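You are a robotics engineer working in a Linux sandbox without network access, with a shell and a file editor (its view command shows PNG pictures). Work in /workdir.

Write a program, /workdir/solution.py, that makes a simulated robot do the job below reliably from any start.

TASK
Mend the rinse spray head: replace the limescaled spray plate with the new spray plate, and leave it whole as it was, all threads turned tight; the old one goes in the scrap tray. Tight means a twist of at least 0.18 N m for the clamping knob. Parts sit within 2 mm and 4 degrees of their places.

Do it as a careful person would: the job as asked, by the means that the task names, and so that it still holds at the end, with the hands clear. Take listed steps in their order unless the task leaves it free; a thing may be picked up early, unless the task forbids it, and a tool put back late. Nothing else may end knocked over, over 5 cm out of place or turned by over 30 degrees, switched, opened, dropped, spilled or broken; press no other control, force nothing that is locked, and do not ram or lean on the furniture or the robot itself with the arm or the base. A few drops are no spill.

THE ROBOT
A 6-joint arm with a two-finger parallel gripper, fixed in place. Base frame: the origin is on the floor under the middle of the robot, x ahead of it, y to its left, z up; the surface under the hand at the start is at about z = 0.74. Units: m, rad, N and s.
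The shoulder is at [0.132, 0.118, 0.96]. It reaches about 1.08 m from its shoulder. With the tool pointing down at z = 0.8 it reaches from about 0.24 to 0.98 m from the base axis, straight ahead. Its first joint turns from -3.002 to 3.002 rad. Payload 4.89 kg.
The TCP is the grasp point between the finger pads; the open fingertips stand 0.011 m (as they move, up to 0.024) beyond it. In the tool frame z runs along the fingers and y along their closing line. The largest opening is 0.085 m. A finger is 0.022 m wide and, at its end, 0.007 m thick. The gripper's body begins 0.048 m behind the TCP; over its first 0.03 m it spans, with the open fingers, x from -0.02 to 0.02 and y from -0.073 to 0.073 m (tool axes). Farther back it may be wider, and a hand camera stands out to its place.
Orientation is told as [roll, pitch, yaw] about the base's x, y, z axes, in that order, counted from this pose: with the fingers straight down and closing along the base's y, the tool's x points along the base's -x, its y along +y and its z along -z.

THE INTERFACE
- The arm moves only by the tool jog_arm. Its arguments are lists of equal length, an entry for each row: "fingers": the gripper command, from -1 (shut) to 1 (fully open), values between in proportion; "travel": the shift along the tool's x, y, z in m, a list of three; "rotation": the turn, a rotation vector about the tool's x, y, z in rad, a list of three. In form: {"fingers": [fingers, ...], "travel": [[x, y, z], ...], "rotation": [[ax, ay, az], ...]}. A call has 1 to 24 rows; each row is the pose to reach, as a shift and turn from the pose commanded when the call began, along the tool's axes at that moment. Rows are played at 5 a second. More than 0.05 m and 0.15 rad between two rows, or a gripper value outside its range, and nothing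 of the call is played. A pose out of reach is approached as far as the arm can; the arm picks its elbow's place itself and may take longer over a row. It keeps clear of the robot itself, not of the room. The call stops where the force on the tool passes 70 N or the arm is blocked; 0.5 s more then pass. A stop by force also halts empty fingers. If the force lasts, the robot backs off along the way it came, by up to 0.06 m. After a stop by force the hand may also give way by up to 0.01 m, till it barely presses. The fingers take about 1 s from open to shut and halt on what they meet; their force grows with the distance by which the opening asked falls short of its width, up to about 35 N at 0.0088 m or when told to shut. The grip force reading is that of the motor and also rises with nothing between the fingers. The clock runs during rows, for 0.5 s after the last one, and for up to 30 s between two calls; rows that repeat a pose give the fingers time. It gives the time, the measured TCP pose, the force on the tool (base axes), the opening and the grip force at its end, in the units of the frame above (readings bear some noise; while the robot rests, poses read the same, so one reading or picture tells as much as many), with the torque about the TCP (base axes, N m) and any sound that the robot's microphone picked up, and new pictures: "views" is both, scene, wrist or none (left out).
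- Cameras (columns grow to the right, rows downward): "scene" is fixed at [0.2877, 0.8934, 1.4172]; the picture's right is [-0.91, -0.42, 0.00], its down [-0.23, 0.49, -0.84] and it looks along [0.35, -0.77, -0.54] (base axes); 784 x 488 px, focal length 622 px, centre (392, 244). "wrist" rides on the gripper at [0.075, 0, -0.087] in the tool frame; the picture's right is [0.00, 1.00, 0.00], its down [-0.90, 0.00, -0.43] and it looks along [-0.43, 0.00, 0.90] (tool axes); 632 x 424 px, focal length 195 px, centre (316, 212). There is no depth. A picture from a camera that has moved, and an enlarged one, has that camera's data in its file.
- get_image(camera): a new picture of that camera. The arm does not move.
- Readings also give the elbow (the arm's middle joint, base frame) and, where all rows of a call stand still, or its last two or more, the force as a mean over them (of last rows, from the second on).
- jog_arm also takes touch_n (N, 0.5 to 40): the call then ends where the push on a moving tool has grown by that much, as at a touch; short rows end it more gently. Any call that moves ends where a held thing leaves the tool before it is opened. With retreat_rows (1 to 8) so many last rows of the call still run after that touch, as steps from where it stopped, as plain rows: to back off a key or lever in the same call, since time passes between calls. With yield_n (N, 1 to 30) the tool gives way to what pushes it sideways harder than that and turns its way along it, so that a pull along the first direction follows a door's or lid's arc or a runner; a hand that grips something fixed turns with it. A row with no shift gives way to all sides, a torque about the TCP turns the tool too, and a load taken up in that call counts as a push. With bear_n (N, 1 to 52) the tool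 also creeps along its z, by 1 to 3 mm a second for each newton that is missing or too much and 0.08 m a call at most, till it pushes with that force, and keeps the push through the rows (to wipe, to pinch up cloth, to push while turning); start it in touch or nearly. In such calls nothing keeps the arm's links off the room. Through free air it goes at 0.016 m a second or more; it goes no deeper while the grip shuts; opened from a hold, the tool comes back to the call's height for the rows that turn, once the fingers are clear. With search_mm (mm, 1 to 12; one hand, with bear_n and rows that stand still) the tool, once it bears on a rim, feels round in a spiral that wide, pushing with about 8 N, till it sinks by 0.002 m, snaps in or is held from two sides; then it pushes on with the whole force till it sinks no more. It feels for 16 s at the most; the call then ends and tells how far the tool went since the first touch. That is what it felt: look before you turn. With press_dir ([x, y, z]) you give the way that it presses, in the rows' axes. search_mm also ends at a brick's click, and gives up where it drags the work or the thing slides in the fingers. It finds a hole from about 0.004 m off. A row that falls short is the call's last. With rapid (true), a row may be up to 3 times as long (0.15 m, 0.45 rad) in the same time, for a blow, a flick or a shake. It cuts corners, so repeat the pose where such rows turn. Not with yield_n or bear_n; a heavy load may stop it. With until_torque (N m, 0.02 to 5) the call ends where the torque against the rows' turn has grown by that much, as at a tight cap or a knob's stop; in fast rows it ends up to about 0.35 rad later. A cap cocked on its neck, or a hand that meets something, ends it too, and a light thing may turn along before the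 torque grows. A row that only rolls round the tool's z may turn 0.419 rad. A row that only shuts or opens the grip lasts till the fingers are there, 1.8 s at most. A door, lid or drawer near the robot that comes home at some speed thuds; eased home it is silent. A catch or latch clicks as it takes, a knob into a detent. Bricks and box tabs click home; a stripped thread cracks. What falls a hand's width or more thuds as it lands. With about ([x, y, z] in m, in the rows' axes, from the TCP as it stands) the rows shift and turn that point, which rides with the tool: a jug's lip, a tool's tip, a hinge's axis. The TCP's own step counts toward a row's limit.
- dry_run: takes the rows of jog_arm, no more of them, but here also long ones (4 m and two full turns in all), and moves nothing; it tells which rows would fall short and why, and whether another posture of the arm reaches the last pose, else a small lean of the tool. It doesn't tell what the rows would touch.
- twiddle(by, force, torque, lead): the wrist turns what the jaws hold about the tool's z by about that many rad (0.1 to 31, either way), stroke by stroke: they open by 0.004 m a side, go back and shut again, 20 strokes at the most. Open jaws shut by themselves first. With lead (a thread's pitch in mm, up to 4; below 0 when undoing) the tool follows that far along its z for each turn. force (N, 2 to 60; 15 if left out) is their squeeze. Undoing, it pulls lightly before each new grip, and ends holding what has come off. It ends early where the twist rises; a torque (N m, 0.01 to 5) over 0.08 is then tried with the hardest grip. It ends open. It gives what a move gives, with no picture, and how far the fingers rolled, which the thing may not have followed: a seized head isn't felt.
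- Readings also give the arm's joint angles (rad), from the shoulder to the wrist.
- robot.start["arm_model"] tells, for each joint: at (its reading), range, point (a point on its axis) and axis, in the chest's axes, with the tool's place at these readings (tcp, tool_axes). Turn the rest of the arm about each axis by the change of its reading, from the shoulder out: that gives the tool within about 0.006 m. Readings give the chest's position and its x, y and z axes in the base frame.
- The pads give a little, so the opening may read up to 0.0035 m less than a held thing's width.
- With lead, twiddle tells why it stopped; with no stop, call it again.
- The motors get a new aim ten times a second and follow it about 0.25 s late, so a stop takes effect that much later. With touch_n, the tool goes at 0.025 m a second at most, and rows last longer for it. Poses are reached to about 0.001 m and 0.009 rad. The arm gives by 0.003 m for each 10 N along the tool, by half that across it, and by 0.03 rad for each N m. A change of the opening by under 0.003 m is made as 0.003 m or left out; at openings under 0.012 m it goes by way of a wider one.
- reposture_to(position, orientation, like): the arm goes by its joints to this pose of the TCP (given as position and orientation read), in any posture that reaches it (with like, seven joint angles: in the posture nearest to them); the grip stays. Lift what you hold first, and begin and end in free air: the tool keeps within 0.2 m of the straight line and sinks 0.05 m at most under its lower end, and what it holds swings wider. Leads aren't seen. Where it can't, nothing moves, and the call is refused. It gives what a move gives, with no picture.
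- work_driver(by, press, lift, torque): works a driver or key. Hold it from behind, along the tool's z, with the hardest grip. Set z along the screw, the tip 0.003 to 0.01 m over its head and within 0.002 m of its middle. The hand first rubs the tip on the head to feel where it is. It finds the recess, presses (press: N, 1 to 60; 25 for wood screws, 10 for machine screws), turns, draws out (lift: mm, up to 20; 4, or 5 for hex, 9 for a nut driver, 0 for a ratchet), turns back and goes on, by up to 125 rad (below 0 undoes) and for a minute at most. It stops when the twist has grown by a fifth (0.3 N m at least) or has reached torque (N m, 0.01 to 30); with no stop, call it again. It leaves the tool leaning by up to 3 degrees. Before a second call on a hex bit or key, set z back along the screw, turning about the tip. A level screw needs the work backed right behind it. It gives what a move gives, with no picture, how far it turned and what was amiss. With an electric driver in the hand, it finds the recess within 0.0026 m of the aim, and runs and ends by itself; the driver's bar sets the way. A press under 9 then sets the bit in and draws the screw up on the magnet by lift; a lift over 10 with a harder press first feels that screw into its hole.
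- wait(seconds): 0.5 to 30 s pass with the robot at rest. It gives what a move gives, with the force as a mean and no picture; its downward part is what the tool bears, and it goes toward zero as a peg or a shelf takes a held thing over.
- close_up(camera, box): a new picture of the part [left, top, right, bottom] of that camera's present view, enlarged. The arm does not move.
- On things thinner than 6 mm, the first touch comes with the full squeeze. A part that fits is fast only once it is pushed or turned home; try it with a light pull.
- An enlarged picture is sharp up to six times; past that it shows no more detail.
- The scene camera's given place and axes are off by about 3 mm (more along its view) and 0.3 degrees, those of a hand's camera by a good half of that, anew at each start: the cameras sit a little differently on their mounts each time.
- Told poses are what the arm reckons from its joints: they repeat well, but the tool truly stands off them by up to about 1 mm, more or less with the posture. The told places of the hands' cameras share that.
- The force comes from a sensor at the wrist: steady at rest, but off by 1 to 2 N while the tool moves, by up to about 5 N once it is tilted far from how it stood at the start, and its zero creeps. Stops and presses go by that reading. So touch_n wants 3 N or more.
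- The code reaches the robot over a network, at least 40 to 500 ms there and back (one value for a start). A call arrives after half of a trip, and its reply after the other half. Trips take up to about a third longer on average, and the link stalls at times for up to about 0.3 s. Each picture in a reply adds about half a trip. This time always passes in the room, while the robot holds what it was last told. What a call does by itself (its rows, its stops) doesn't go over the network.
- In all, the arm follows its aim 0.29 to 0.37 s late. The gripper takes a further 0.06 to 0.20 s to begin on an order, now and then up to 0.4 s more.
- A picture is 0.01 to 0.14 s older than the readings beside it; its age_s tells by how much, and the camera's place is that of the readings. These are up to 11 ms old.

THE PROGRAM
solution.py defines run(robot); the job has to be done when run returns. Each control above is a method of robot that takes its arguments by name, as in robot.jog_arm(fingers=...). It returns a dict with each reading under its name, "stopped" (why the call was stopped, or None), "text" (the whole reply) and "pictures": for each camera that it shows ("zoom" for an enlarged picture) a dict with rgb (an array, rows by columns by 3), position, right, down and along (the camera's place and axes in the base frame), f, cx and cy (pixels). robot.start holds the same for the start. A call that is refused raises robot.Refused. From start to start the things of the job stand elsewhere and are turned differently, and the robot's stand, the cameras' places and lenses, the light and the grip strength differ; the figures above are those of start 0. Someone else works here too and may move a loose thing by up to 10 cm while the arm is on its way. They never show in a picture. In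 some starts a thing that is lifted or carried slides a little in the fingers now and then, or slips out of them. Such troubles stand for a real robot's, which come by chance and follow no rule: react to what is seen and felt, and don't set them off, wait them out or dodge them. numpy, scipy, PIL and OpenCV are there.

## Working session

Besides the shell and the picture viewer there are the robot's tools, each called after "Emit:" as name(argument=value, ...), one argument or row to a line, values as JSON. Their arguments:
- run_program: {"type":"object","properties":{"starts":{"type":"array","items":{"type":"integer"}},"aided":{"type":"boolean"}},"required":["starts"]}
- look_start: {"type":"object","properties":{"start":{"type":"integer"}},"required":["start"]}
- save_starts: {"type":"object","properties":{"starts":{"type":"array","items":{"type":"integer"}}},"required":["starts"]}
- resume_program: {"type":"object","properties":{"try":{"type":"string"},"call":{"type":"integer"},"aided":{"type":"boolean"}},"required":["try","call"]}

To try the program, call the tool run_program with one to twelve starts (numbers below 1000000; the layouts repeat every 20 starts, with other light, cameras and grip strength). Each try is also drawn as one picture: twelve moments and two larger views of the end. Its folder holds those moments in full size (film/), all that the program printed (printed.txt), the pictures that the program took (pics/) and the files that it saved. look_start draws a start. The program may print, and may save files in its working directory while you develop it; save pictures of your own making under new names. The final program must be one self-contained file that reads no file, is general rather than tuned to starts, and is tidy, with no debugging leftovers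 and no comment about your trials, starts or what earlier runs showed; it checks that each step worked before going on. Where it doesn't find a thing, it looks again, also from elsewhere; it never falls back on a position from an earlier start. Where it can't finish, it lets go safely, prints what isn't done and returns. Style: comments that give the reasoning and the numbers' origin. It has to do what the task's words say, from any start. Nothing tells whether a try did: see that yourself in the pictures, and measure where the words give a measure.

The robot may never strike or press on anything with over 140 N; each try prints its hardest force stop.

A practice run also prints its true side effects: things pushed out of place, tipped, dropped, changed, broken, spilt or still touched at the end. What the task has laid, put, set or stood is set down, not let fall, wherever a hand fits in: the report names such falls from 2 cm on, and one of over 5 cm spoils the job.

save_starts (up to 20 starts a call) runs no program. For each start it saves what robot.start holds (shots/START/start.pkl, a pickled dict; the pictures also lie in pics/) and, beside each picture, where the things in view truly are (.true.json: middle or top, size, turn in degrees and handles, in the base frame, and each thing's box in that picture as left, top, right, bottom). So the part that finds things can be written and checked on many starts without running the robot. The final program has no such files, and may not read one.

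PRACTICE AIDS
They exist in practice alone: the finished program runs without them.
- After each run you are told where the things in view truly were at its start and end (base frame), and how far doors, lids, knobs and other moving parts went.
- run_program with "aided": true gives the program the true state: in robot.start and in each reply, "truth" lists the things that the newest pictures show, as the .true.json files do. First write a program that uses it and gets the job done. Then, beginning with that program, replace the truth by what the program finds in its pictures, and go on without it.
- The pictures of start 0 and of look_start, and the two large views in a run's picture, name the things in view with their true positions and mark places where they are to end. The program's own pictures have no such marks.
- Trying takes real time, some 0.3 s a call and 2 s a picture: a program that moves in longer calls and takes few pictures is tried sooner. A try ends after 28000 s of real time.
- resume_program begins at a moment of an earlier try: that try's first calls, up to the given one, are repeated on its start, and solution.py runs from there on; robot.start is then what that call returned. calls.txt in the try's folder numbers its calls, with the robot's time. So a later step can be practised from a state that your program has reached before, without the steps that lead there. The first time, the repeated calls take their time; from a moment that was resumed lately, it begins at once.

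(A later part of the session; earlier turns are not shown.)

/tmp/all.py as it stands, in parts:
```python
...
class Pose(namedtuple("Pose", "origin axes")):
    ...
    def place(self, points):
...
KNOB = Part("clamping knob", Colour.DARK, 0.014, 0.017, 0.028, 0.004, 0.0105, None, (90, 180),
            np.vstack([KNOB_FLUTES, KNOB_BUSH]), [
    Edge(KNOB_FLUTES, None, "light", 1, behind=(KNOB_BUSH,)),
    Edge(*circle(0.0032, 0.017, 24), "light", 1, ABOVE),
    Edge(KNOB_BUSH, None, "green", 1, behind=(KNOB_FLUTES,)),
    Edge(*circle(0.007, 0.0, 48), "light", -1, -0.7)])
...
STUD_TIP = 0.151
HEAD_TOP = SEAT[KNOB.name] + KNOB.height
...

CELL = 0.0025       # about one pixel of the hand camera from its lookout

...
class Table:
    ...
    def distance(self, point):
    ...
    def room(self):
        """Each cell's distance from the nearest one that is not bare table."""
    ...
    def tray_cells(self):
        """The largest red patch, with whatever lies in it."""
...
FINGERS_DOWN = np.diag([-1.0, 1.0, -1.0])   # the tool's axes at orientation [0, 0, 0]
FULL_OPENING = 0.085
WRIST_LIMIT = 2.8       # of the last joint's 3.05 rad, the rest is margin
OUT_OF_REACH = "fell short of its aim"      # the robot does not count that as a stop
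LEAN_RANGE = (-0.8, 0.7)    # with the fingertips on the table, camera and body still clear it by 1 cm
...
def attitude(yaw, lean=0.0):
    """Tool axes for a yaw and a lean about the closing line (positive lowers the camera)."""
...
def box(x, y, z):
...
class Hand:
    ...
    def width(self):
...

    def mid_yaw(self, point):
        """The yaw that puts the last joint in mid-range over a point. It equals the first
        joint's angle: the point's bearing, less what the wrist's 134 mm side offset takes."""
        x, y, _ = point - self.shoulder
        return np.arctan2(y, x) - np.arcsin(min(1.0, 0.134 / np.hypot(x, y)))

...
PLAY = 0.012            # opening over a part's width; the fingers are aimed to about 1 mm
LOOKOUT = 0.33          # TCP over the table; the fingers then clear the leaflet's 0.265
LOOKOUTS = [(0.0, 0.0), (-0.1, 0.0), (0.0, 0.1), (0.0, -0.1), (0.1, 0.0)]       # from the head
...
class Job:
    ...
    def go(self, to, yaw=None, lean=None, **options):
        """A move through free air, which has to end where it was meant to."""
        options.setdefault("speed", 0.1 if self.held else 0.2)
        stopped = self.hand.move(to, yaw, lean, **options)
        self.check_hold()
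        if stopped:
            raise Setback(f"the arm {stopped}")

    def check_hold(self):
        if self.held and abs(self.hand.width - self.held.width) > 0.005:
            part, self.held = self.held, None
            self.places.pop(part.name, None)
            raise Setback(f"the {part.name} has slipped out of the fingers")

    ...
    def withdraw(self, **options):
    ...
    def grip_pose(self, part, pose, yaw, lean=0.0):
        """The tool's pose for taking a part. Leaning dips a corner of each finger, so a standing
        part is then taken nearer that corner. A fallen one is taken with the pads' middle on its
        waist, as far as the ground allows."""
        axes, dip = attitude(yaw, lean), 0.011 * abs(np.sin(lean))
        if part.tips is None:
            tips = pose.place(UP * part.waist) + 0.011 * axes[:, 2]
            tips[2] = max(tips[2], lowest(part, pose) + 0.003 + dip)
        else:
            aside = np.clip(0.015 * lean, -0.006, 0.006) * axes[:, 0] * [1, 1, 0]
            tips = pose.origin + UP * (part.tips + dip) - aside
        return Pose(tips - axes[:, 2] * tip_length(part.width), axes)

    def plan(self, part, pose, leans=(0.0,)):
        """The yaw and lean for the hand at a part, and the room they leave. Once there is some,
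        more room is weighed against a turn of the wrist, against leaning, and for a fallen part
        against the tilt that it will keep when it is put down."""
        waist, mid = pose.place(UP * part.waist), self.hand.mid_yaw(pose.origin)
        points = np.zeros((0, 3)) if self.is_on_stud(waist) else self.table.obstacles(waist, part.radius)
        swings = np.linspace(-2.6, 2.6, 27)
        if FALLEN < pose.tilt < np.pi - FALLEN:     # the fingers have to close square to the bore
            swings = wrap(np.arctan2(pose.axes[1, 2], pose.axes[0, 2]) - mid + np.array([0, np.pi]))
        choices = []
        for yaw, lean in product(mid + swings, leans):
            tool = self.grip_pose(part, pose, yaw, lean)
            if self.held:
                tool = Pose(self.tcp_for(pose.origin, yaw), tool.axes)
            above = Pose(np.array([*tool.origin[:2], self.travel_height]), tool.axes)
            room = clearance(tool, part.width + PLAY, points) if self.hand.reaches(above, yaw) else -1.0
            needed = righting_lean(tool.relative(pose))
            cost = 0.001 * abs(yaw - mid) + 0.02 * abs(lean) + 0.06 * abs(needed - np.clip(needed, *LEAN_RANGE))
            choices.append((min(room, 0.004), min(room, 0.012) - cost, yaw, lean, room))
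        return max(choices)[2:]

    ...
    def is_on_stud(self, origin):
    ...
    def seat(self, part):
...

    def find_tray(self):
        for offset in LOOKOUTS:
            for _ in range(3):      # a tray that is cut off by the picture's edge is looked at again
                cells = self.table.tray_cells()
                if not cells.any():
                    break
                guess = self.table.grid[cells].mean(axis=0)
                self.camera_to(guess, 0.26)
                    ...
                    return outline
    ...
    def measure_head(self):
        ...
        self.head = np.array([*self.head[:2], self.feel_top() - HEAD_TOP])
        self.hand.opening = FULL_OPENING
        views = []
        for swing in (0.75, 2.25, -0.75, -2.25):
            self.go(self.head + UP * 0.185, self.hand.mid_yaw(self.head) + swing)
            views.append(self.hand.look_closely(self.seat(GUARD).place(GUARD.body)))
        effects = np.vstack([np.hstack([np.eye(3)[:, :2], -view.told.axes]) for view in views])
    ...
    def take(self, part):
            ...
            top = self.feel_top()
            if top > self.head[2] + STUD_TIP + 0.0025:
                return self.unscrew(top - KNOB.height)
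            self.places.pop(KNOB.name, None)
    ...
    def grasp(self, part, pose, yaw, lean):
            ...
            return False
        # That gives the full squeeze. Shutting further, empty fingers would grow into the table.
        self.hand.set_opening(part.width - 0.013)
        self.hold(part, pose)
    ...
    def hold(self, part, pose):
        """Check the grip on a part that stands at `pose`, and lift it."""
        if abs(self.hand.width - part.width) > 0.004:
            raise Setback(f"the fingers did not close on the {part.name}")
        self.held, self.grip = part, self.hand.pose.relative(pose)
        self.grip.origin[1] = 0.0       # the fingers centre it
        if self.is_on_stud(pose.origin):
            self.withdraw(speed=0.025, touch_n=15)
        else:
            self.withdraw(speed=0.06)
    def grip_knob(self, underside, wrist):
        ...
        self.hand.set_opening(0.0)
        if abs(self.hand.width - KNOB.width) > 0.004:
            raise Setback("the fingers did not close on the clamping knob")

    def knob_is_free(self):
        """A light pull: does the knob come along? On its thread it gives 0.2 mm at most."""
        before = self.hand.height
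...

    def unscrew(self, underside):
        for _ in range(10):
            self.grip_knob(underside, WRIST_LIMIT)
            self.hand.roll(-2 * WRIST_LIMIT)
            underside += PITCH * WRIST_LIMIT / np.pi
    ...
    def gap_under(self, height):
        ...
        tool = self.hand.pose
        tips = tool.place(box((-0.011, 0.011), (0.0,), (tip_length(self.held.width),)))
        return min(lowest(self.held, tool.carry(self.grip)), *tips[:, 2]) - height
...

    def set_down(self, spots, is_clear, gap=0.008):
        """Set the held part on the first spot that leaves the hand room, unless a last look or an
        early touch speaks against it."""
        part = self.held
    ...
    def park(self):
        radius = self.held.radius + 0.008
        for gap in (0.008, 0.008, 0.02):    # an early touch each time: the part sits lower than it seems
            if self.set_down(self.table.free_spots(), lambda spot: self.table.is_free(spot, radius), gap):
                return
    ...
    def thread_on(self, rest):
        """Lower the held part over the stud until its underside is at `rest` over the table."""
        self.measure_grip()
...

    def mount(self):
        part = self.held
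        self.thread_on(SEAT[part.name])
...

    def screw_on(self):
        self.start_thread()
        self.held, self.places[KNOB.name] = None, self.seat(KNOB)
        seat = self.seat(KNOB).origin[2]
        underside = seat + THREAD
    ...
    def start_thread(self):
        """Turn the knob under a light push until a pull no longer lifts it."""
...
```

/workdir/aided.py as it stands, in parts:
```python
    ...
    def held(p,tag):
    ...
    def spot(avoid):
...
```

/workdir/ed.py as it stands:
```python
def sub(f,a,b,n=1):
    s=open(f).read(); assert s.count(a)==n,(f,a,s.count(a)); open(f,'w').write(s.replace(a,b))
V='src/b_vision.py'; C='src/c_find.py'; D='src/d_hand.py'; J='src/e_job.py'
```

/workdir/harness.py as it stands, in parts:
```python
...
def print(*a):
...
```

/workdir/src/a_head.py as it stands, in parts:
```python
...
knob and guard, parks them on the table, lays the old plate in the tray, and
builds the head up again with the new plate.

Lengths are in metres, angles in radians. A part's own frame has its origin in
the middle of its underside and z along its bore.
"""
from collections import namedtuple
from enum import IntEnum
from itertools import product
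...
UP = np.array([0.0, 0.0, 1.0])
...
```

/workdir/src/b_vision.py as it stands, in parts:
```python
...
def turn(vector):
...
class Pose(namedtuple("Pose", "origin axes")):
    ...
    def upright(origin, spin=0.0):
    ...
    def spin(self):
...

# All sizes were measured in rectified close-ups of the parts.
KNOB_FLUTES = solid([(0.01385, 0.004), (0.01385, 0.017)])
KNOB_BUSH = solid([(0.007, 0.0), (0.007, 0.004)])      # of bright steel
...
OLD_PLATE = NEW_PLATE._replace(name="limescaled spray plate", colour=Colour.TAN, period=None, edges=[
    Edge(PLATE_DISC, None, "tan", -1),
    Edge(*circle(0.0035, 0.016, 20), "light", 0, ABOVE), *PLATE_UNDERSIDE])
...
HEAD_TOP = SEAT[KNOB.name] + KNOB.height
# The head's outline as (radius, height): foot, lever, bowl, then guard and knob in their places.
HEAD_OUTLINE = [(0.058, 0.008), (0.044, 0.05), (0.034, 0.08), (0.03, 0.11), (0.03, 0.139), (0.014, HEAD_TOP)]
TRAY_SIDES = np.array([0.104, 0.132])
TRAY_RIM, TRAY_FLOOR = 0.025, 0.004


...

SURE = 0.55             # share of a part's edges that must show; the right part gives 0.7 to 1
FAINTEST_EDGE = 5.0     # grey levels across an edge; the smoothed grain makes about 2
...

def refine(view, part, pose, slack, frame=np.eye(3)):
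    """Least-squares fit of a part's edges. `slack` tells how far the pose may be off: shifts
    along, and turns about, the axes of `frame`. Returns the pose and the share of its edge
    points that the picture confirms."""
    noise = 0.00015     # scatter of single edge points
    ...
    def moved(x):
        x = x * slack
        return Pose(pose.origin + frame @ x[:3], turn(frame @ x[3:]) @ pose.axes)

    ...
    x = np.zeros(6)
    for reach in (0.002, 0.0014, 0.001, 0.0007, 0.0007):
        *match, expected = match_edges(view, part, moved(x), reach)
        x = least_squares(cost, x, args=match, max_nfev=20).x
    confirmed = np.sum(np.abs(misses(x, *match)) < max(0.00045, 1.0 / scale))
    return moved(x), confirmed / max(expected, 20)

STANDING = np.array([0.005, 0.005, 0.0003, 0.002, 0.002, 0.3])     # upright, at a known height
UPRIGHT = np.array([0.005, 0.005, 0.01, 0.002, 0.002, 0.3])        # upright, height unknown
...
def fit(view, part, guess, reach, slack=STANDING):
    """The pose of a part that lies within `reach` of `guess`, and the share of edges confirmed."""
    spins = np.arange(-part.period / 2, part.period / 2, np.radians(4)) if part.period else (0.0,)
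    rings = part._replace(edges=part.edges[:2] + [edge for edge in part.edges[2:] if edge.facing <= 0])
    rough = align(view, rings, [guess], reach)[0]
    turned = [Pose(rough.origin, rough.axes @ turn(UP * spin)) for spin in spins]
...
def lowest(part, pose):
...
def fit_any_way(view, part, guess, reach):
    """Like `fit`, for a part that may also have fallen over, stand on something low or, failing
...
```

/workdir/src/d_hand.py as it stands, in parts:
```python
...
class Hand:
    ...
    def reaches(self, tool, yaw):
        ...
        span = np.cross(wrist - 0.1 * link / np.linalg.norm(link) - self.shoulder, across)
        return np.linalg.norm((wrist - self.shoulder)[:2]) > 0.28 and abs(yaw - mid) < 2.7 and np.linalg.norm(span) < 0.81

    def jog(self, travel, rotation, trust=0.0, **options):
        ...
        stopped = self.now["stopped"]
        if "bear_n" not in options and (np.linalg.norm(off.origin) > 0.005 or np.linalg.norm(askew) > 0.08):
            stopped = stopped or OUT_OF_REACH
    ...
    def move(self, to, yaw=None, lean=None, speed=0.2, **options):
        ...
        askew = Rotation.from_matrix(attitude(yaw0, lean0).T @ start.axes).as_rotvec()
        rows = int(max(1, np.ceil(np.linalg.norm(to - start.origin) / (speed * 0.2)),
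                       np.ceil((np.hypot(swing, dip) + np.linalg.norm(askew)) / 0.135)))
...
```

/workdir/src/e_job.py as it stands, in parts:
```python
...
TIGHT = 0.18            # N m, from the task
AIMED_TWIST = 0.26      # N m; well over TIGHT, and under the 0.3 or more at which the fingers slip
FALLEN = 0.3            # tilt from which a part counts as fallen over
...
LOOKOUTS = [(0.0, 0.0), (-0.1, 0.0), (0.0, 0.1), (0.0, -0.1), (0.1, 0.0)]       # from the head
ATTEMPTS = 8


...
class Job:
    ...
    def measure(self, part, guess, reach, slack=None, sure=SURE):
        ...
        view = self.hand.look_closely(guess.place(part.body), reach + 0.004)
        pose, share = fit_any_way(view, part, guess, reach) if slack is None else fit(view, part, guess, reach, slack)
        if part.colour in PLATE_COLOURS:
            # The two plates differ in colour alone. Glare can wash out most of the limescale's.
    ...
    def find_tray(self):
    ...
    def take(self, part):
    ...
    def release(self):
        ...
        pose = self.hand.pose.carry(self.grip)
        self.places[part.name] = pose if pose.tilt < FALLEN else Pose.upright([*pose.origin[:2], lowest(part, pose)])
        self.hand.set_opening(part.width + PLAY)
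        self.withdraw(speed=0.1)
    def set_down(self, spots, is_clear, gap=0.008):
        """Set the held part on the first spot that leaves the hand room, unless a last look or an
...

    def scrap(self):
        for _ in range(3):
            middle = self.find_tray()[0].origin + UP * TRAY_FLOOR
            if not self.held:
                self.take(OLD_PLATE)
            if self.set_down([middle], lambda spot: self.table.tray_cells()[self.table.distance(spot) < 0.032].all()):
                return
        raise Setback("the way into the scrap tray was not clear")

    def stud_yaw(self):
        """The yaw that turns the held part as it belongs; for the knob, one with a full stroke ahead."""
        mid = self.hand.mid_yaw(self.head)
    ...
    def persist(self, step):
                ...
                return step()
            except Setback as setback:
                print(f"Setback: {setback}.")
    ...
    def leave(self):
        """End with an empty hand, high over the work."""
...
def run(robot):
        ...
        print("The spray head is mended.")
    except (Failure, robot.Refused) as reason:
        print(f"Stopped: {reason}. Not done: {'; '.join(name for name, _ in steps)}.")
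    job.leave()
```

```bash
cd /workdir && python - <<'E'
from ed import *
A='/workdir/src/a_head.py'
sub(A,'''builds the head up again with the new plate.

''','''builds the head up again with the new plate.

Parts are found by colour in wide pictures and measured by fitting their edges
in close-ups. Each is looked at again before it is taken, in the fingers, and
after it is put down, since it may be moved, slide or fall at any time.

''')
sub(V,'''SURE = 0.55             # share of a part's edges that must show; the right part gives 0.7 to 1''',
'''SURE = 0.55             # share of a part's edges that must show; glare and shade take up to a third''')
sub(V,'''# All sizes were measured in rectified close-ups of the parts.
''','''# The sizes are the parts' own, as scaled from close-ups.
''')
sub(V,'''# The head's outline as (radius, height): foot, lever, bowl, then guard and knob in their places.
''','''# The head's outline as (radius, height): foot, lever, bowl, then guard and knob in their places.
''')
sub(V,'''TRAY_SIDES = np.array([0.104, 0.132])
TRAY_RIM, TRAY_FLOOR = 0.025, 0.004
''','''TRAY_SIDES = np.array([0.104, 0.132])   # over the rim
TRAY_RIM, TRAY_FLOOR = 0.025, 0.004     # heights over the table
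''')
sub(V,'''    for reach in (0.002, 0.0014, 0.001, 0.0007, 0.0007):
''','''    for reach in (0.002, 0.0014, 0.001, 0.0007, 0.0007):    # narrowed as the fit closes in
''')
sub(V,'''    confirmed = np.sum(''','''    confirmed = np.sum(''')
sub(V,'''max(0.00045, 1.0 / scale))''','''max(3 * noise, 1.0 / scale))''')
sub(V,'''STANDING = np.array(''','''# How far a guess may be off, as shifts along and turns about x, y and z.
STANDING = np.array(''')
sub(V,'''def refine(view, part, pose, slack, frame=np.eye(3)):
    """Least-squares fit of a part's edges. `slack` tells how far the pose may be off: shifts
    along, and turns about, the axes of `frame`. Returns the pose and the share of its edge
    points that the picture confirms."""''','''def refine(view, part, pose, slack):
    """Least-squares fit of a part's edges, held near `pose` by `slack`. Returns the pose and the
    share of its edge points that the picture confirms."""''')
sub(V,'''pose.origin + frame @ x[:3], turn(frame @ x[3:]) @ pose.axes''','''pose.origin + x[:3], turn(x[3:]) @ pose.axes''')
sub(V,'''    rings = part._replace(edges=part.edges[:2] + [edge for edge in part.edges[2:] if edge.facing <= 0])
''','''    # The round edges give the place whatever the spin; then the pattern gives the spin.
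    rings = part._replace(edges=part.edges[:2] + [edge for edge in part.edges[2:] if edge.facing <= 0])
''')
sub(D,'''        return np.linalg.norm((wrist - self.shoulder)[:2]) > 0.28 and abs(yaw - mid) < 2.7 and np.linalg.norm(span) < 0.81
''','''        return (np.linalg.norm((wrist - self.shoulder)[:2]) > 0.28 and abs(yaw - mid) < 2.7
                and np.linalg.norm(span) < 0.81)
''')
sub(D,'''        rows = int(max(1, np.ceil(''','''        # A row lasts 0.2 s and may turn 0.15 rad.
        rows = int(max(1, np.ceil(''')
sub(D,'''        if "bear_n" not in options and (''','''        # Poses are reached to 1 mm and 0.009 rad, so this much off means that the arm could not.
        if "bear_n" not in options and (''')
sub(J,'''        pose, share = fit_any_way(view, part, guess, reach) if slack is None else fit(view, part, guess, reach, slack)
''','''        if slack is None:
            pose, share = fit_any_way(view, part, guess, reach)
        else:
            pose, share = fit(view, part, guess, reach, slack)
''')
sub(J,'''        self.places[part.name] = pose if pose.tilt < FALLEN else Pose.upright([*pose.origin[:2], lowest(part, pose)])
''','''        if pose.tilt > FALLEN:      # it will topple, so only the place is worth keeping
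            pose = Pose.upright([*pose.origin[:2], lowest(part, pose)])
        self.places[part.name] = pose
''')
sub(J,'''    def scrap(self):
        for _ in range(3):
            middle = self.find_tray()[0].origin + UP * TRAY_FLOOR
            if not self.held:
                self.take(OLD_PLATE)
            if self.set_down([middle], lambda spot: self.table.tray_cells()[self.table.distance(spot) < 0.032].all()):
                return
''','''    def scrap(self):
        def in_tray(spot):
            return self.table.tray_cells()[self.table.distance(spot) < OLD_PLATE.radius + 0.008].all()

        for _ in range(3):
            middle = self.find_tray()[0].origin + UP * TRAY_FLOOR
            if not self.held:
                self.take(OLD_PLATE)
            if self.set_down([middle], in_tray):
                return
''')
sub(J,'''            except Setback as setback:''','''            except (Setback, self.robot.Refused) as setback:''')
sub(J,'''    except (Failure, robot.Refused) as reason:
        print(f"Stopped: {reason}. Not done: {'; '.join(name for name, _ in steps)}.")
    job.leave()
''','''    except Failure as reason:
        print(f"Stopped: {reason}. Not done: {'; '.join(name for name, _ in steps)}.")
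    finally:
        job.leave()
''')
sub(J,'''ATTEMPTS = 8
''','''ATTEMPTS = 8            # for each step; a part may slip several times in a row
''')
sub(J,'''AIMED_TWIST = 0.26      # N m; well over TIGHT, and under the 0.3 or more at which the fingers slip''',
'''AIMED_TWIST = 0.26      # N m; well over TIGHT, and under the 0.3 or so that a weak grip can pass on''')
E
grep -n "frame" src/b_vision.py; sed -n '1,140p' src/e_job.py | grep -n "0\.[0-9]" | wc -l
```

```text
30
```

```bash
cd /workdir && python - <<'E'
from ed import *
sub(J,'''        """A move through free air, which has to end where it was meant to."""''',
'''        """A move through free air, slower with a load, which has to end where it was meant to."""''')
sub(J,'''        if self.held and abs(self.hand.width - self.held.width) > 0.005:
''','''        if self.held and not self.hand.holds(self.held.width):
''')
sub(J,'''        if abs(self.hand.width - part.width) > 0.004:
''','''        if not self.hand.holds(part.width):
''')
sub(J,'''        if abs(self.hand.width - KNOB.width) > 0.004:
''','''        if not self.hand.holds(KNOB.width):
''')
sub(D,'''    def mid_yaw(self, point):''','''    def holds(self, width):
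        """Whether the fingers stand on a thing of that width. The pads give by up to 3.5 mm."""
        return abs(self.width - width) < 0.0045

    def mid_yaw(self, point):''')
sub(J,'''        axes, dip = attitude(yaw, lean), 0.011 * abs(np.sin(lean))
        if part.tips is None:
            tips = pose.place(UP * part.waist) + 0.011 * axes[:, 2]
''','''        axes, dip = attitude(yaw, lean), HALF_FINGER * abs(np.sin(lean))
        if part.tips is None:
            tips = pose.place(UP * part.waist) + HALF_FINGER * axes[:, 2]
''')
sub(J,'''box((-0.011, 0.011), (0.0,)''','''box((-HALF_FINGER, HALF_FINGER), (0.0,)''')
sub(D,'''FULL_OPENING = 0.085
''','''FULL_OPENING = 0.085
HALF_FINGER = 0.011     # a finger is 22 mm wide
''')
sub(J,'''        """The yaw and lean for the hand at a part, and the room they leave. Once there is some,
        more room is weighed against''','''        """The yaw and lean for the hand at a part, and the room they leave. Once there are 4 mm,
        more room is weighed against''')
sub(J,'''            if top > self.head[2] + STUD_TIP + 0.0025:
''','''            if top > self.head[2] + (STUD_TIP + HEAD_TOP) / 2:      # else it was the bare stud
''')
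sub(J,'''            self.go(self.head + UP * 0.185, self.hand.mid_yaw(self.head) + swing)
''','''            self.go(self.head + UP * (HEAD_TOP + 0.029), self.hand.mid_yaw(self.head) + swing)
''')
sub(J,'''        self.hand.opening = FULL_OPENING
        views = []
''','''        self.hand.opening = FULL_OPENING        # the fingers then pass beside the guard, out of the view
        views = []
''')
sub(J,'''        # That gives the full squeeze. Shutting further, empty fingers would grow into the table.
''','''        # 9 mm short of the width give the full squeeze, and the pads yield 4 mm. Shutting further,
        # fingers that miss would grow into the table.
''')
sub(J,'''        if self.is_on_stud(pose.origin):
            self.withdraw(speed=0.025, touch_n=15)
''','''        if self.is_on_stud(pose.origin):
            self.withdraw(**OFF_THE_STUD)
''')
sub(J,'''            self.withdraw(speed=0.025, touch_n=15)
        raise''','''            self.withdraw(**OFF_THE_STUD)
        raise''')
sub(J,'''LOOKOUT = 0.33 ''','''OFF_THE_STUD = {"speed": 0.025, "touch_n": 15}      # a part that jams is not forced
LOOKOUT = 0.33 ''')
sub(J,'''        """A light pull: does the knob come along? On its thread it gives 0.2 mm at most."""''',
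'''        """A light pull: does the knob come along? If its thread holds, the arm gives 1.2 mm at most."""''')
sub(J,'''    def unscrew(self, underside):
        for _ in range(10):
''','''    def unscrew(self, underside):
        """Strokes over the wrist's whole range; the pads let the knob rise by its 0.9 mm each time."""
        for _ in range(10):     # seven are needed
''')
sub(J,'''        """Lower the held part over the stud until its underside is at `rest` over the table."""''',
'''        """Lower the held part over the stud until its underside is at `rest` over the table, to
        within the 1.2 mm that its height in the fingers is known to."""''')
sub(J,'''    def screw_on(self):
        self.start_thread()
''','''    def screw_on(self):
        """Run the knob down, which takes under 0.04 N m, until twice that tells of its seat."""
        self.start_thread()
''')
sub(J,'''    def set_down(self, spots, is_clear, gap=0.008):
        """Set the held part on the first spot that leaves the hand room, unless a last look or an
        early touch speaks against it."""''','''    def set_down(self, spots, is_clear, gap=0.008):
        """Set the held part on the first spot that leaves the hand room. Returns False, still holding
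        it, if a last look finds the spot taken or it touches more than `gap` over the spot."""''')
sub(J,'''        for gap in (0.008, 0.008, 0.02):    # an early touch each time: the part sits lower than it seems
''','''        for gap in (0.008, 0.008, 0.02):    # if it touches early everywhere, it hangs lower than it seems
''')
sub(J,'''    def find_tray(self):
''','''    def find_tray(self):
        """The tray's pose and sides. It counts as found once both sides have their length."""
''')
sub(J,'''    def mount(self):
''','''    def mount(self):
''')
sub(C,'''CELL = 0.0025 ''','''CELL = 0.0025 ''')
E
cat src/*.py > /tmp/all.py; awk 'length>115{print FILENAME":"FNR": "length}' src/*.py; python -c "
import sys; sys.path.insert(0,'/tmp'); import all"; cat src/*.py harness.py > solution.py
```

```text
(no output)
```

Emit:
run_program(
  starts=[130,131,132,133,136,137,138,139,144,145,154,155],
  aided=true,
)

```text
start 130: the program ran to its end; ended at 455 s after 251 calls; force stops 0; side effects: none; picture: runs/027_start130/film.png
truly, at the start (base frame, m): new spray plate middle [0.728, 0.349, 0.748], turned 9.0 degrees; spray guard middle [0.595, 0.355, 0.866], turned -90.0 degrees; clamping knob middle [0.595, 0.355, 0.887], turned -90.0 degrees; limescaled spray plate middle [0.595, 0.355, 0.863], turned -90.0 degrees; scrap tray top [0.628, 0.477, 0.744], turned -95.0 degrees
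truly, at the end (base frame, m): new spray plate middle [0.595, 0.356, 0.863], turned -30.0 degrees; spray guard middle [0.595, 0.355, 0.866], turned -90.0 degrees; clamping knob middle [0.595, 0.355, 0.887], turned -38.0 degrees; limescaled spray plate middle [0.628, 0.476, 0.752], turned -82.0 degrees; scrap tray top [0.628, 0.477, 0.744], turned -95.0 degrees; scrap tray middle [0.628, 0.477, 0.752], turned -95.0 degrees; spray head leaflet middle [0.914, 0.355, 0.873], turned -90.0 degrees
248 The spray head is mended.

start 131: the program ran to its end; ended at 516 s after 239 calls; force stops 0; side effects: none; picture: runs/027_start131/film.png
truly, at the start (base frame, m): new spray plate middle [0.636, 0.134, 0.748], turned 158.0 degrees; spray guard middle [0.545, 0.205, 0.866], turned -90.0 degrees; clamping knob middle [0.545, 0.205, 0.887], turned -90.0 degrees; limescaled spray plate middle [0.545, 0.205, 0.863], turned -90.0 degrees; scrap tray top [0.645, 0.341, 0.744], turned -94.0 degrees; pan support middle [0.695, -0.22, 0.771], turned -110.0 degrees; small burner cap middle [0.528, -0.31, 0.747], turned -90.0 degrees; large burner head middle [0.528, -0.4, 0.753], turned -20.0 degrees; spill ring middle [0.695, -0.379, 0.749], turned -90.0 degrees
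truly, at the end (base frame, m): new spray plate middle [0.546, 0.205, 0.863], turned 150.0 degrees; spray guard middle [0.545, 0.205, 0.866], turned -90.0 degrees; clamping knob middle [0.545, 0.205, 0.887], turned -41.0 degrees; limescaled spray plate middle [0.646, 0.341, 0.752], turned -80.0 degrees; scrap tray top [0.645, 0.341, 0.744], turned -94.0 degrees; spray head leaflet middle [0.861, 0.205, 0.873], turned -88.0 degrees; scrap tray middle [0.645, 0.341, 0.752], turned -94.0 degrees
236 The spray head is mended.

start 132: the program ran to its end; ended at 421 s after 237 calls; force stops 0; side effects: none; picture: runs/027_start132/film.png
truly, at the start (base frame, m): new spray plate middle [0.718, 0.224, 0.748], turned -156.0 degrees; spray guard middle [0.595, 0.255, 0.866], turned -90.0 degrees; clamping knob middle [0.595, 0.255, 0.887], turned -90.0 degrees; limescaled spray plate middle [0.595, 0.255, 0.863], turned -90.0 degrees; scrap tray top [0.612, 0.398, 0.744], turned -95.0 degrees; pan support middle [0.745, -0.17, 0.771], turned -110.0 degrees; small burner cap middle [0.578, -0.26, 0.747], turned -90.0 degrees
truly, at the end (base frame, m): new spray plate middle [0.595, 0.255, 0.863], turned -150.0 degrees; spray guard middle [0.595, 0.256, 0.866], turned -90.0 degrees; clamping knob middle [0.595, 0.255, 0.887], turned -38.0 degrees; limescaled spray plate middle [0.611, 0.4, 0.752], turned -79.0 degrees; scrap tray top [0.612, 0.398, 0.744], turned -95.0 degrees; scrap tray middle [0.612, 0.398, 0.752], turned -95.0 degrees; spray head leaflet middle [0.954, 0.255, 0.873], turned -89.0 degrees
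234 The spray head is mended.

start 133: the program ran to its end; ended at 427 s after 238 calls; force stops 0; side effects: none; picture: runs/027_start133/film.png
truly, at the start (base frame, m): new spray plate middle [0.651, 0.168, 0.748], turned 0.0 degrees; spray guard middle [0.545, 0.155, 0.866], turned -90.0 degrees; clamping knob middle [0.545, 0.155, 0.887], turned -90.0 degrees; limescaled spray plate middle [0.545, 0.155, 0.863], turned -90.0 degrees; scrap tray top [0.571, 0.298, 0.744], turned -83.0 degrees; scrap tray middle [0.571, 0.298, 0.752], turned -83.0 degrees
truly, at the end (base frame, m): new spray plate middle [0.545, 0.155, 0.863], turned 29.0 degrees; spray guard middle [0.545, 0.155, 0.866], turned -90.0 degrees; clamping knob middle [0.545, 0.155, 0.887], turned -41.0 degrees; limescaled spray plate middle [0.572, 0.298, 0.752], turned -52.0 degrees; scrap tray top [0.571, 0.298, 0.744], turned -83.0 degrees; scrap tray middle [0.571, 0.298, 0.752], turned -83.0 degrees; spray head leaflet middle [0.864, 0.155, 0.873], turned -90.0 degrees
235 The spray head is mended.

start 136: the program ran to its end; ended at 463 s after 238 calls; force stops 0; side effects: none; picture: runs/027_start136/film.png
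truly, at the start (base frame, m): new spray plate middle [0.635, 0.163, 0.748], turned -66.0 degrees; spray guard middle [0.545, 0.255, 0.866], turned -90.0 degrees; clamping knob middle [0.545, 0.255, 0.887], turned -90.0 degrees; limescaled spray plate middle [0.545, 0.255, 0.863], turned -90.0 degrees; scrap tray top [0.686, 0.331, 0.744], turned -101.0 degrees
truly, at the end (base frame, m): new spray plate middle [0.545, 0.255, 0.863], turned -30.0 degrees; spray guard middle [0.545, 0.255, 0.866], turned -89.0 degrees; clamping knob middle [0.545, 0.255, 0.887], turned -38.0 degrees; limescaled spray plate middle [0.687, 0.331, 0.752], turned -87.0 degrees; scrap tray top [0.686, 0.331, 0.744], turned -101.0 degrees; spray head leaflet middle [0.881, 0.257, 0.873], turned -90.0 degrees; scrap tray middle [0.686, 0.331, 0.752], turned -101.0 degrees
235 The spray head is mended.

start 137: the program ran to its end; ended at 466 s after 239 calls; force stops 0; side effects: none; picture: runs/027_start137/film.png
truly, at the start (base frame, m): new spray plate middle [0.728, 0.261, 0.748], turned -145.0 degrees; spray guard middle [0.645, 0.255, 0.866], turned -90.0 degrees; clamping knob middle [0.645, 0.255, 0.887], turned -90.0 degrees; limescaled spray plate middle [0.645, 0.255, 0.863], turned -90.0 degrees; scrap tray top [0.774, 0.389, 0.744], turned -101.0 degrees; small burner cap middle [0.628, -0.26, 0.747], turned -90.0 degrees; pan support middle [0.795, -0.17, 0.771], turned -110.0 degrees
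truly, at the end (base frame, m): new spray plate middle [0.645, 0.255, 0.863], turned -151.0 degrees; spray guard middle [0.645, 0.256, 0.866], turned -90.0 degrees; clamping knob middle [0.645, 0.255, 0.887], turned -39.0 degrees; limescaled spray plate middle [0.774, 0.39, 0.752], turned -83.0 degrees; scrap tray top [0.774, 0.389, 0.744], turned -101.0 degrees; spray head leaflet middle [0.964, 0.255, 0.873], turned -90.0 degrees; scrap tray middle [0.774, 0.389, 0.752], turned -101.0 degrees
236 The spray head is mended.

start 138: the program ran to its end; ended at 430 s after 240 calls; force stops 0; side effects: none; picture: runs/027_start138/film.png
truly, at the start (base frame, m): new spray plate middle [0.701, 0.272, 0.748], turned -6.0 degrees; spray guard middle [0.545, 0.305, 0.866], turned -90.0 degrees; clamping knob middle [0.545, 0.305, 0.887], turned -90.0 degrees; limescaled spray plate middle [0.545, 0.305, 0.863], turned -90.0 degrees; scrap tray top [0.666, 0.412, 0.744], turned -98.0 degrees
truly, at the end (base frame, m): new spray plate middle [0.545, 0.305, 0.863], turned -30.0 degrees; spray guard middle [0.545, 0.305, 0.866], turned -89.0 degrees; clamping knob middle [0.545, 0.305, 0.887], turned -37.0 degrees; limescaled spray plate middle [0.667, 0.413, 0.752], turned -89.0 degrees; scrap tray top [0.666, 0.412, 0.744], turned -98.0 degrees; spray head leaflet middle [0.864, 0.305, 0.873], turned -90.0 degrees; scrap tray middle [0.666, 0.412, 0.752], turned -98.0 degrees
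237 The spray head is mended.

start 139: the program ran to its end; ended at 470 s after 236 calls; force stops 0; side effects: none; picture: runs/027_start139/film.png
truly, at the start (base frame, m): new spray plate middle [0.633, 0.151, 0.748], turned 119.0 degrees; spray guard middle [0.545, 0.305, 0.866], turned -90.0 degrees; clamping knob middle [0.545, 0.305, 0.887], turned -90.0 degrees; limescaled spray plate middle [0.545, 0.305, 0.863], turned -90.0 degrees; scrap tray top [0.641, 0.396, 0.744], turned -113.0 degrees; scrap tray middle [0.641, 0.396, 0.752], turned -113.0 degrees
truly, at the end (base frame, m): new spray plate middle [0.545, 0.305, 0.863], turned 150.0 degrees; spray guard middle [0.544, 0.305, 0.866], turned -89.0 degrees; clamping knob middle [0.545, 0.305, 0.887], turned -36.0 degrees; limescaled spray plate middle [0.642, 0.395, 0.752], turned -100.0 degrees; scrap tray top [0.641, 0.396, 0.744], turned -113.0 degrees; spray head leaflet middle [0.864, 0.305, 0.873], turned -90.0 degrees; scrap tray middle [0.641, 0.396, 0.752], turned -113.0 degrees
233 The spray head is mended.

start 144: the program ran to its end; ended at 458 s after 244 calls; force stops 0; side effects: none; picture: runs/027_start144/film.png
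truly, at the start (base frame, m): new spray plate middle [0.636, -0.644, 0.748], turned 31.0 degrees; spray guard middle [0.495, -0.595, 0.866], turned -90.0 degrees; clamping knob middle [0.495, -0.595, 0.887], turned -90.0 degrees; limescaled spray plate middle [0.495, -0.595, 0.863], turned -90.0 degrees; scrap tray top [0.526, -0.471, 0.744], turned -96.0 degrees
truly, at the end (base frame, m): new spray plate middle [0.495, -0.595, 0.863], turned 30.0 degrees; spray guard middle [0.495, -0.595, 0.866], turned -90.0 degrees; clamping knob middle [0.495, -0.595, 0.887], turned -43.0 degrees; limescaled spray plate middle [0.527, -0.47, 0.752], turned -79.0 degrees; scrap tray top [0.526, -0.471, 0.744], turned -96.0 degrees; scrap tray middle [0.526, -0.471, 0.752], turned -96.0 degrees; spray head leaflet middle [0.819, -0.592, 0.873], turned -91.0 degrees
241 The spray head is mended.

start 145: the program ran to its end; ended at 518 s after 261 calls; force stops 0; side effects: spray plate old was dropped, not set down; picture: runs/027_start145/film.png
truly, at the start (base frame, m): new spray plate middle [0.545, 0.059, 0.748], turned -174.0 degrees; spray guard middle [0.595, 0.155, 0.866], turned -90.0 degrees; clamping knob middle [0.595, 0.155, 0.887], turned -90.0 degrees; limescaled spray plate middle [0.595, 0.155, 0.863], turned -90.0 degrees; scrap tray top [0.728, 0.135, 0.744], turned -68.0 degrees; scrap tray middle [0.728, 0.135, 0.752], turned -68.0 degrees
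truly, at the end (base frame, m): new spray plate middle [0.595, 0.155, 0.863], turned 150.0 degrees; spray guard middle [0.595, 0.155, 0.866], turned -90.0 degrees; clamping knob middle [0.595, 0.155, 0.887], turned -44.0 degrees; limescaled spray plate middle [0.728, 0.135, 0.752], turned 61.0 degrees; scrap tray top [0.728, 0.135, 0.744], turned -68.0 degrees; spray head leaflet middle [0.943, 0.159, 0.873], turned -90.0 degrees; scrap tray middle [0.728, 0.135, 0.752], turned -68.0 degrees
113 Setback: the limescaled spray plate has slipped out of the fingers.
258 The spray head is mended.

start 154: the program ran to its end; ended at 472 s after 243 calls; force stops 0; side effects: none; picture: runs/027_start154/film.png
truly, at the start (base frame, m): new spray plate middle [0.327, -0.805, 0.748], turned -177.0 degrees; spray guard middle [0.355, -0.645, 0.866], turned -180.0 degrees; clamping knob middle [0.355, -0.645, 0.887], turned -180.0 degrees; limescaled spray plate middle [0.355, -0.645, 0.863], turned -180.0 degrees; scrap tray top [0.458, -0.765, 0.744], turned -177.0 degrees
truly, at the end (base frame, m): new spray plate middle [0.355, -0.645, 0.863], turned 180.0 degrees; spray guard middle [0.355, -0.645, 0.866], turned -179.0 degrees; clamping knob middle [0.355, -0.645, 0.887], turned -118.0 degrees; limescaled spray plate middle [0.459, -0.765, 0.752], turned 175.0 degrees; scrap tray top [0.458, -0.765, 0.744], turned -177.0 degrees; scrap tray middle [0.458, -0.765, 0.752], turned -177.0 degrees; spray head leaflet middle [0.355, -0.964, 0.873], turned 180.0 degrees
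240 The spray head is mended.

start 155: the program ran to its end; ended at 449 s after 242 calls; force stops 0; side effects: none; picture: runs/027_start155/film.png
truly, at the start (base frame, m): new spray plate middle [0.361, -0.694, 0.748], turned 66.0 degrees; spray guard middle [0.505, -0.595, 0.866], turned -180.0 degrees; clamping knob middle [0.505, -0.595, 0.887], turned -180.0 degrees; limescaled spray plate middle [0.505, -0.595, 0.863], turned -180.0 degrees; scrap tray top [0.505, -0.738, 0.744], turned 163.0 degrees; small burner cap middle [-0.01, -0.578, 0.747], turned 180.0 degrees; pan support middle [0.08, -0.745, 0.771], turned 160.0 degrees
truly, at the end (base frame, m): new spray plate middle [0.505, -0.596, 0.863], turned 60.0 degrees; spray guard middle [0.505, -0.595, 0.866], turned -179.0 degrees; clamping knob middle [0.505, -0.595, 0.887], turned -132.0 degrees; limescaled spray plate middle [0.505, -0.738, 0.752], turned 180.0 degrees; scrap tray top [0.505, -0.738, 0.744], turned 163.0 degrees; spray head leaflet middle [0.501, -0.929, 0.873], turned -179.0 degrees; scrap tray middle [0.505, -0.738, 0.752], turned 163.0 degrees
239 The spray head is mended.
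```

```bash
cd /workdir && python rep.py c 027_start145 108 150 | cut -c1-230; python rep.py e 027_start145 | cut -c1-260; python rep.py f 027_start145 | awk '$1>=104 && $1<=150 || ($1==">>" || $1=="plan") && $2>=104 && $2<=150' | cut -c1-170; cat runs/027_start145/printed.txt; ls runs/027_start145
```

```text
108 jog_a pick/grasp 221.4 [0.5944, 0.1549, 0.9157] [0.1, 0.5, 0.4] 0.02 0.0295 j7 0.0   
109 jog_a pick/grasp 224.6 [0.5945, 0.155, 0.8849] [-0.3, 0.2, 0.3] 0.0 0.0295 j7 0.0 {'touch_n': 4}  
110 jog_a pick/grasp 226.4 [0.5945, 0.155, 0.885] [-0.2, 0.5, 1.0] 0.01 0.018 j7 0.0   
111 jog_a hold/withdraw 229.9 [0.5942, 0.1553, 0.9457] [0.4, 0.5, -0.6] 0.01 0.018 j7 0.0 {'touch_n': 15}  
112 close set_down/measure_grip 229.9 [0.5942, 0.1553, 0.9457] [0.4, 0.5, -0.6] 0.01 0.018 j7 0.0   
113 jog_a carry_to/travel 232.8 [0.7264, 0.1358, 0.9455] [0.0, 0.2, 0.2] 0.02 0.0053 j7 -0.396  stopped in row 7: the held thing left the tool; the commanded pose is now the measured one ['heard: thud']
114 jog_a recover 234.5 [0.726, 0.136, 0.9455] [0.0, 0.2, -0.1] 0.01 0.0331 j7 -0.396   
115 jog_a recover 235.6 [0.726, 0.1359, 0.9455] [0.4, 0.2, -0.3] 0.01 0.0331 j7 -0.396   
116 jog_a hover/travel 237.1 [0.8096, 0.1372, 0.9997] [0.1, 0.1, 0.0] 0.01 0.0331 j7 -0.002   
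117 get_i find_tray/look_around 237.1 [0.8096, 0.1372, 0.9997] [0.1, 0.1, 0.0] 0.01 0.0331 j7 -0.002   
118 jog_a hover/travel 239.9 [0.6431, 0.0972, 1.0697] [0.9, 0.5, 0.3] 0.01 0.0331 j7 0.796   
119 get_i survey/look_around 239.9 [0.6431, 0.0972, 1.0697] [0.9, 0.5, 0.3] 0.01 0.0331 j7 0.796   
120 jog_a hover/travel 244.1 [0.64, 0.2155, 1.0697] [0.2, -0.2, 0.3] 0.0 0.0331 j7 -0.801   
121 get_i survey/look_around 244.1 [0.64, 0.2155, 1.0697] [0.2, -0.2, 0.3] 0.0 0.0331 j7 -0.801   
122 jog_a hover/travel 246.5 [0.6948, 0.1372, 0.945] [0.4, 0.1, 0.3] 0.02 0.03 j7 -0.803   
123 get_i inspect/look_around 246.5 [0.6948, 0.1372, 0.945] [0.4, 0.1, 0.3] 0.02 0.03 j7 -0.803   
124 close inspect/measure 246.5 [0.6948, 0.1372, 0.945] [0.4, 0.1, 0.3] 0.02 0.03 j7 -0.803   
125 jog_a grasp/travel 253.5 [0.6953, 0.1389, 0.9455] [0.2, 0.2, 0.6] 0.01 0.03 j7 0.791   
126 jog_a grasp/travel 256.6 [0.6966, 0.1403, 0.9458] [0.3, -0.3, -0.4] 0.02 0.03 j7 2.274   
127 jog_a grasp/travel 258.3 [0.6964, 0.1396, 0.8125] [0.0, 0.0, 0.3] 0.03 0.03 j7 2.272   
128 close grasp/measure 258.3 [0.6964, 0.1396, 0.8125] [0.0, 0.0, 0.3] 0.03 0.03 j7 2.272   
129 jog_a pick/grasp 260.1 [0.6963, 0.1397, 0.8066] [-0.2, 0.0, -0.2] 0.04 0.03 j7 2.271   
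130 jog_a pick/grasp 263.2 [0.6963, 0.1398, 0.7766] [-0.1, -0.3, 0.1] 0.02 0.03 j7 2.272 {'touch_n': 4}  
131 jog_a pick/grasp 264.9 [0.6962, 0.1398, 0.7767] [0.0, -0.2, 0.8] 0.02 0.018 j7 2.271   
132 jog_a hold/withdraw 268.7 [0.6956, 0.1394, 0.9455] [0.1, -0.5, 0.0] 0.0 0.0175 j7 2.271   
133 close set_down/measure_grip 268.7 [0.6956, 0.1394, 0.9455] [0.1, -0.5, 0.0] 0.0 0.0175 j7 2.271   
134 jog_a carry_to/travel 274.2 [0.7258, 0.1346, 0.9456] [0.0, 0.2, -0.2] 0.0 0.0175 j7 -0.422   
135 jog_a carry_to/travel 276.3 [0.7261, 0.1346, 0.8362] [0.2, -0.1, 0.3] -0.01 0.0175 j7 -0.421   
136 get_i set_down/look_around 276.3 [0.7261, 0.1346, 0.8362] [0.2, -0.1, 0.3] -0.01 0.0175 j7 -0.421   
137 close set_down/measure_grip 276.3 [0.7261, 0.1346, 0.8362] [0.2, -0.1, 0.3] -0.01 0.0175 j7 -0.421   
138 jog_a scrap/set_down 278.5 [0.7261, 0.1347, 0.807] [0.1, -0.7, 0.9] 0.05 0.0175 j7 -0.431   
139 jog_a scrap/set_down 282.0 [0.7263, 0.1346, 0.7767] [-0.1, 0.1, 1.2] 0.01 0.0175 j7 -0.431 {'touch_n': 4} stopped in row 13: the force on the tool changed by as much as was asked; the commanded pose now lie 
140 jog_a set_down/release 283.7 [0.7263, 0.1346, 0.7767] [-0.3, 0.1, 0.6] 0.01 0.0295 j7 -0.431   
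141 jog_a release/withdraw 286.5 [0.7257, 0.1352, 0.9456] [0.1, 0.2, 0.3] -0.01 0.0295 j7 -0.429   
142 get_i set_down/look_around 286.5 [0.7257, 0.1352, 0.9456] [0.1, 0.2, 0.3] -0.01 0.0295 j7 -0.429   
143 close set_down/measure 286.5 [0.7257, 0.1352, 0.9456] [0.1, 0.2, 0.3] -0.01 0.0295 j7 -0.429   
144 jog_a hover/travel 290.5 [0.6435, 0.0983, 1.0695] [0.2, -0.3, 0.1] 0.0 0.0295 j7 0.805   
145 get_i survey/look_around 290.5 [0.6435, 0.0983, 1.0695] [0.2, -0.3, 0.1] 0.0 0.0295 j7 0.805   
146 jog_a hover/travel 294.7 [0.6402, 0.2165, 1.0694] [0.4, -0.2, -0.5] 0.01 0.0295 j7 -0.796   
147 get_i survey/look_around 294.7 [0.6402, 0.2165, 1.0694] [0.4, -0.2, -0.5] 0.01 0.0295 j7 -0.796   
148 jog_a hover/travel 297.6 [0.5414, 0.058, 0.9449] [-0.2, 0.6, 0.1] 0.03 0.0295 j7 -0.394   
149 get_i inspect/look_around 297.6 [0.5414, 0.058, 0.9449] [-0.2, 0.6, 0.1] 0.03 0.0295 j7 -0.394   
150 close inspect/measure 297.6 [0.5414, 0.058, 0.9449] [-0.2, 0.6, 0.1] 0.03 0.0295 j7 -0.394   
027_start145
113 jog_arm scrap/set_down/carry_to/travel t=232.8 limescaled [0.595, 0.155, 0.923]->[0.695, 0.138, 0.752] rel [-1. -0. 23.]->[ 28.  14. 194.] tilt 0->0 w=0.0053 stopped in row 7: the held thing left the tool; the commanded pose is 
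104 find/inspect/measure limescal fit q=0.97 err [ 0.3 -0.2  0.1] tilt 0.0/0 spin 0 inhand [ 0.3  0.4 90.2]
104 find/inspect/measure limescal fallen q=0.46 err [5.8 1.3 0.9] tilt 146.1/0 spin 0 inhand [ 9.4 -0.6 76.4]
104 find/inspect/measure limescal fit q=0.97 err [ 0.4 -0.2 -0.1] tilt 0.0/0 spin 0 inhand [ 0.4  0.4 90. ]
   plan 104 limes [0.   0.   0.02 5.  ]
107 pick/grasp/measure limescal fit q=0.98 err [0.3 0.1 0.2] tilt 0.2/0 spin 0 inhand [-0.3 -0.1 70.2]
112 scrap/set_down/measure_grip limescal fit q=1.00 err [ 0.9  0.2 -0.7] tilt 0.3/0 spin 0 inhand [ 0.1 -0.1 30. ]
   plan 112 limes [0.4   0.002 0.017 1.   ]
   >> 113 Setback: the limescaled spray plate has slipped out of the fingers.
   plan 121 limes [0.8 0.  0.  1. ]
124 find/inspect/measure limescal fit q=0.98 err [-0.4  0.2  4. ] tilt 0.1/0 spin 0 inhand [ -1.3  -0.7 205. ]
124 find/inspect/measure limescal fallen q=0.70 err [-2.2  0.2 12.1] tilt 150.5/0 spin 0 inhand [  0.9  -0.7 198.2]
124 find/inspect/measure limescal fit q=1.00 err [0.2 0.3 1.9] tilt 0.0/0 spin 0 inhand [ -0.7  -0.7 202.9]
   plan 124 limes [-2.2    0.2    0.005  5.   ]
128 pick/grasp/measure limescal fit q=0.84 err [ 0.1  0.2 -0.1] tilt 0.2/0 spin 0 inhand [11.7  0.1 67.4]
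133 scrap/set_down/measure_grip limescal fit q=1.00 err [ 0.1  0.3 -0.3] tilt 0.5/0 spin 0 inhand [ 4.4 -0.1 32. ]
   plan 133 limes [0.4   0.192 0.016 1.   ]
137 scrap/set_down/measure_grip limescal fit q=1.00 err [ 0.1 -0.8 -0.4] tilt 0.5/0 spin 0 inhand [ 5.   0.3 32.4]
143 scrap/set_down/measure limescal fit q=0.82 err [0.9 1.1 0.3] tilt 0.0/0 spin 0 inhand [ 38.8  -0.  198.3]
   plan 147 new s [0.4  0.   0.02 1.  ]
150 find/inspect/measure new spra fit q=1.00 err [ 1.3 -0.4  0.5] tilt 0.0/0 spin 30 inhand [ -2.6   0.1 205.4]
150 find/inspect/measure new spra fallen q=0.68 err [  5.4   2.2 -14.1] tilt 159.6/0 spin 10 inhand [  1.4  -0.  175.3]
150 find/inspect/measure new spra fit q=1.00 err [ 1.2 -0.4  0.7] tilt 0.0/0 spin 30 inhand [ -2.7   0.1 205.6]
   plan 150 new s [0.4   0.    0.019 5.   ]
113 Setback: the limescaled spray plate has slipped out of the fingers.
258 The spray head is mended.
calls.txt
film
film.png
log.pkl
pics
printed.txt
solution.py
```

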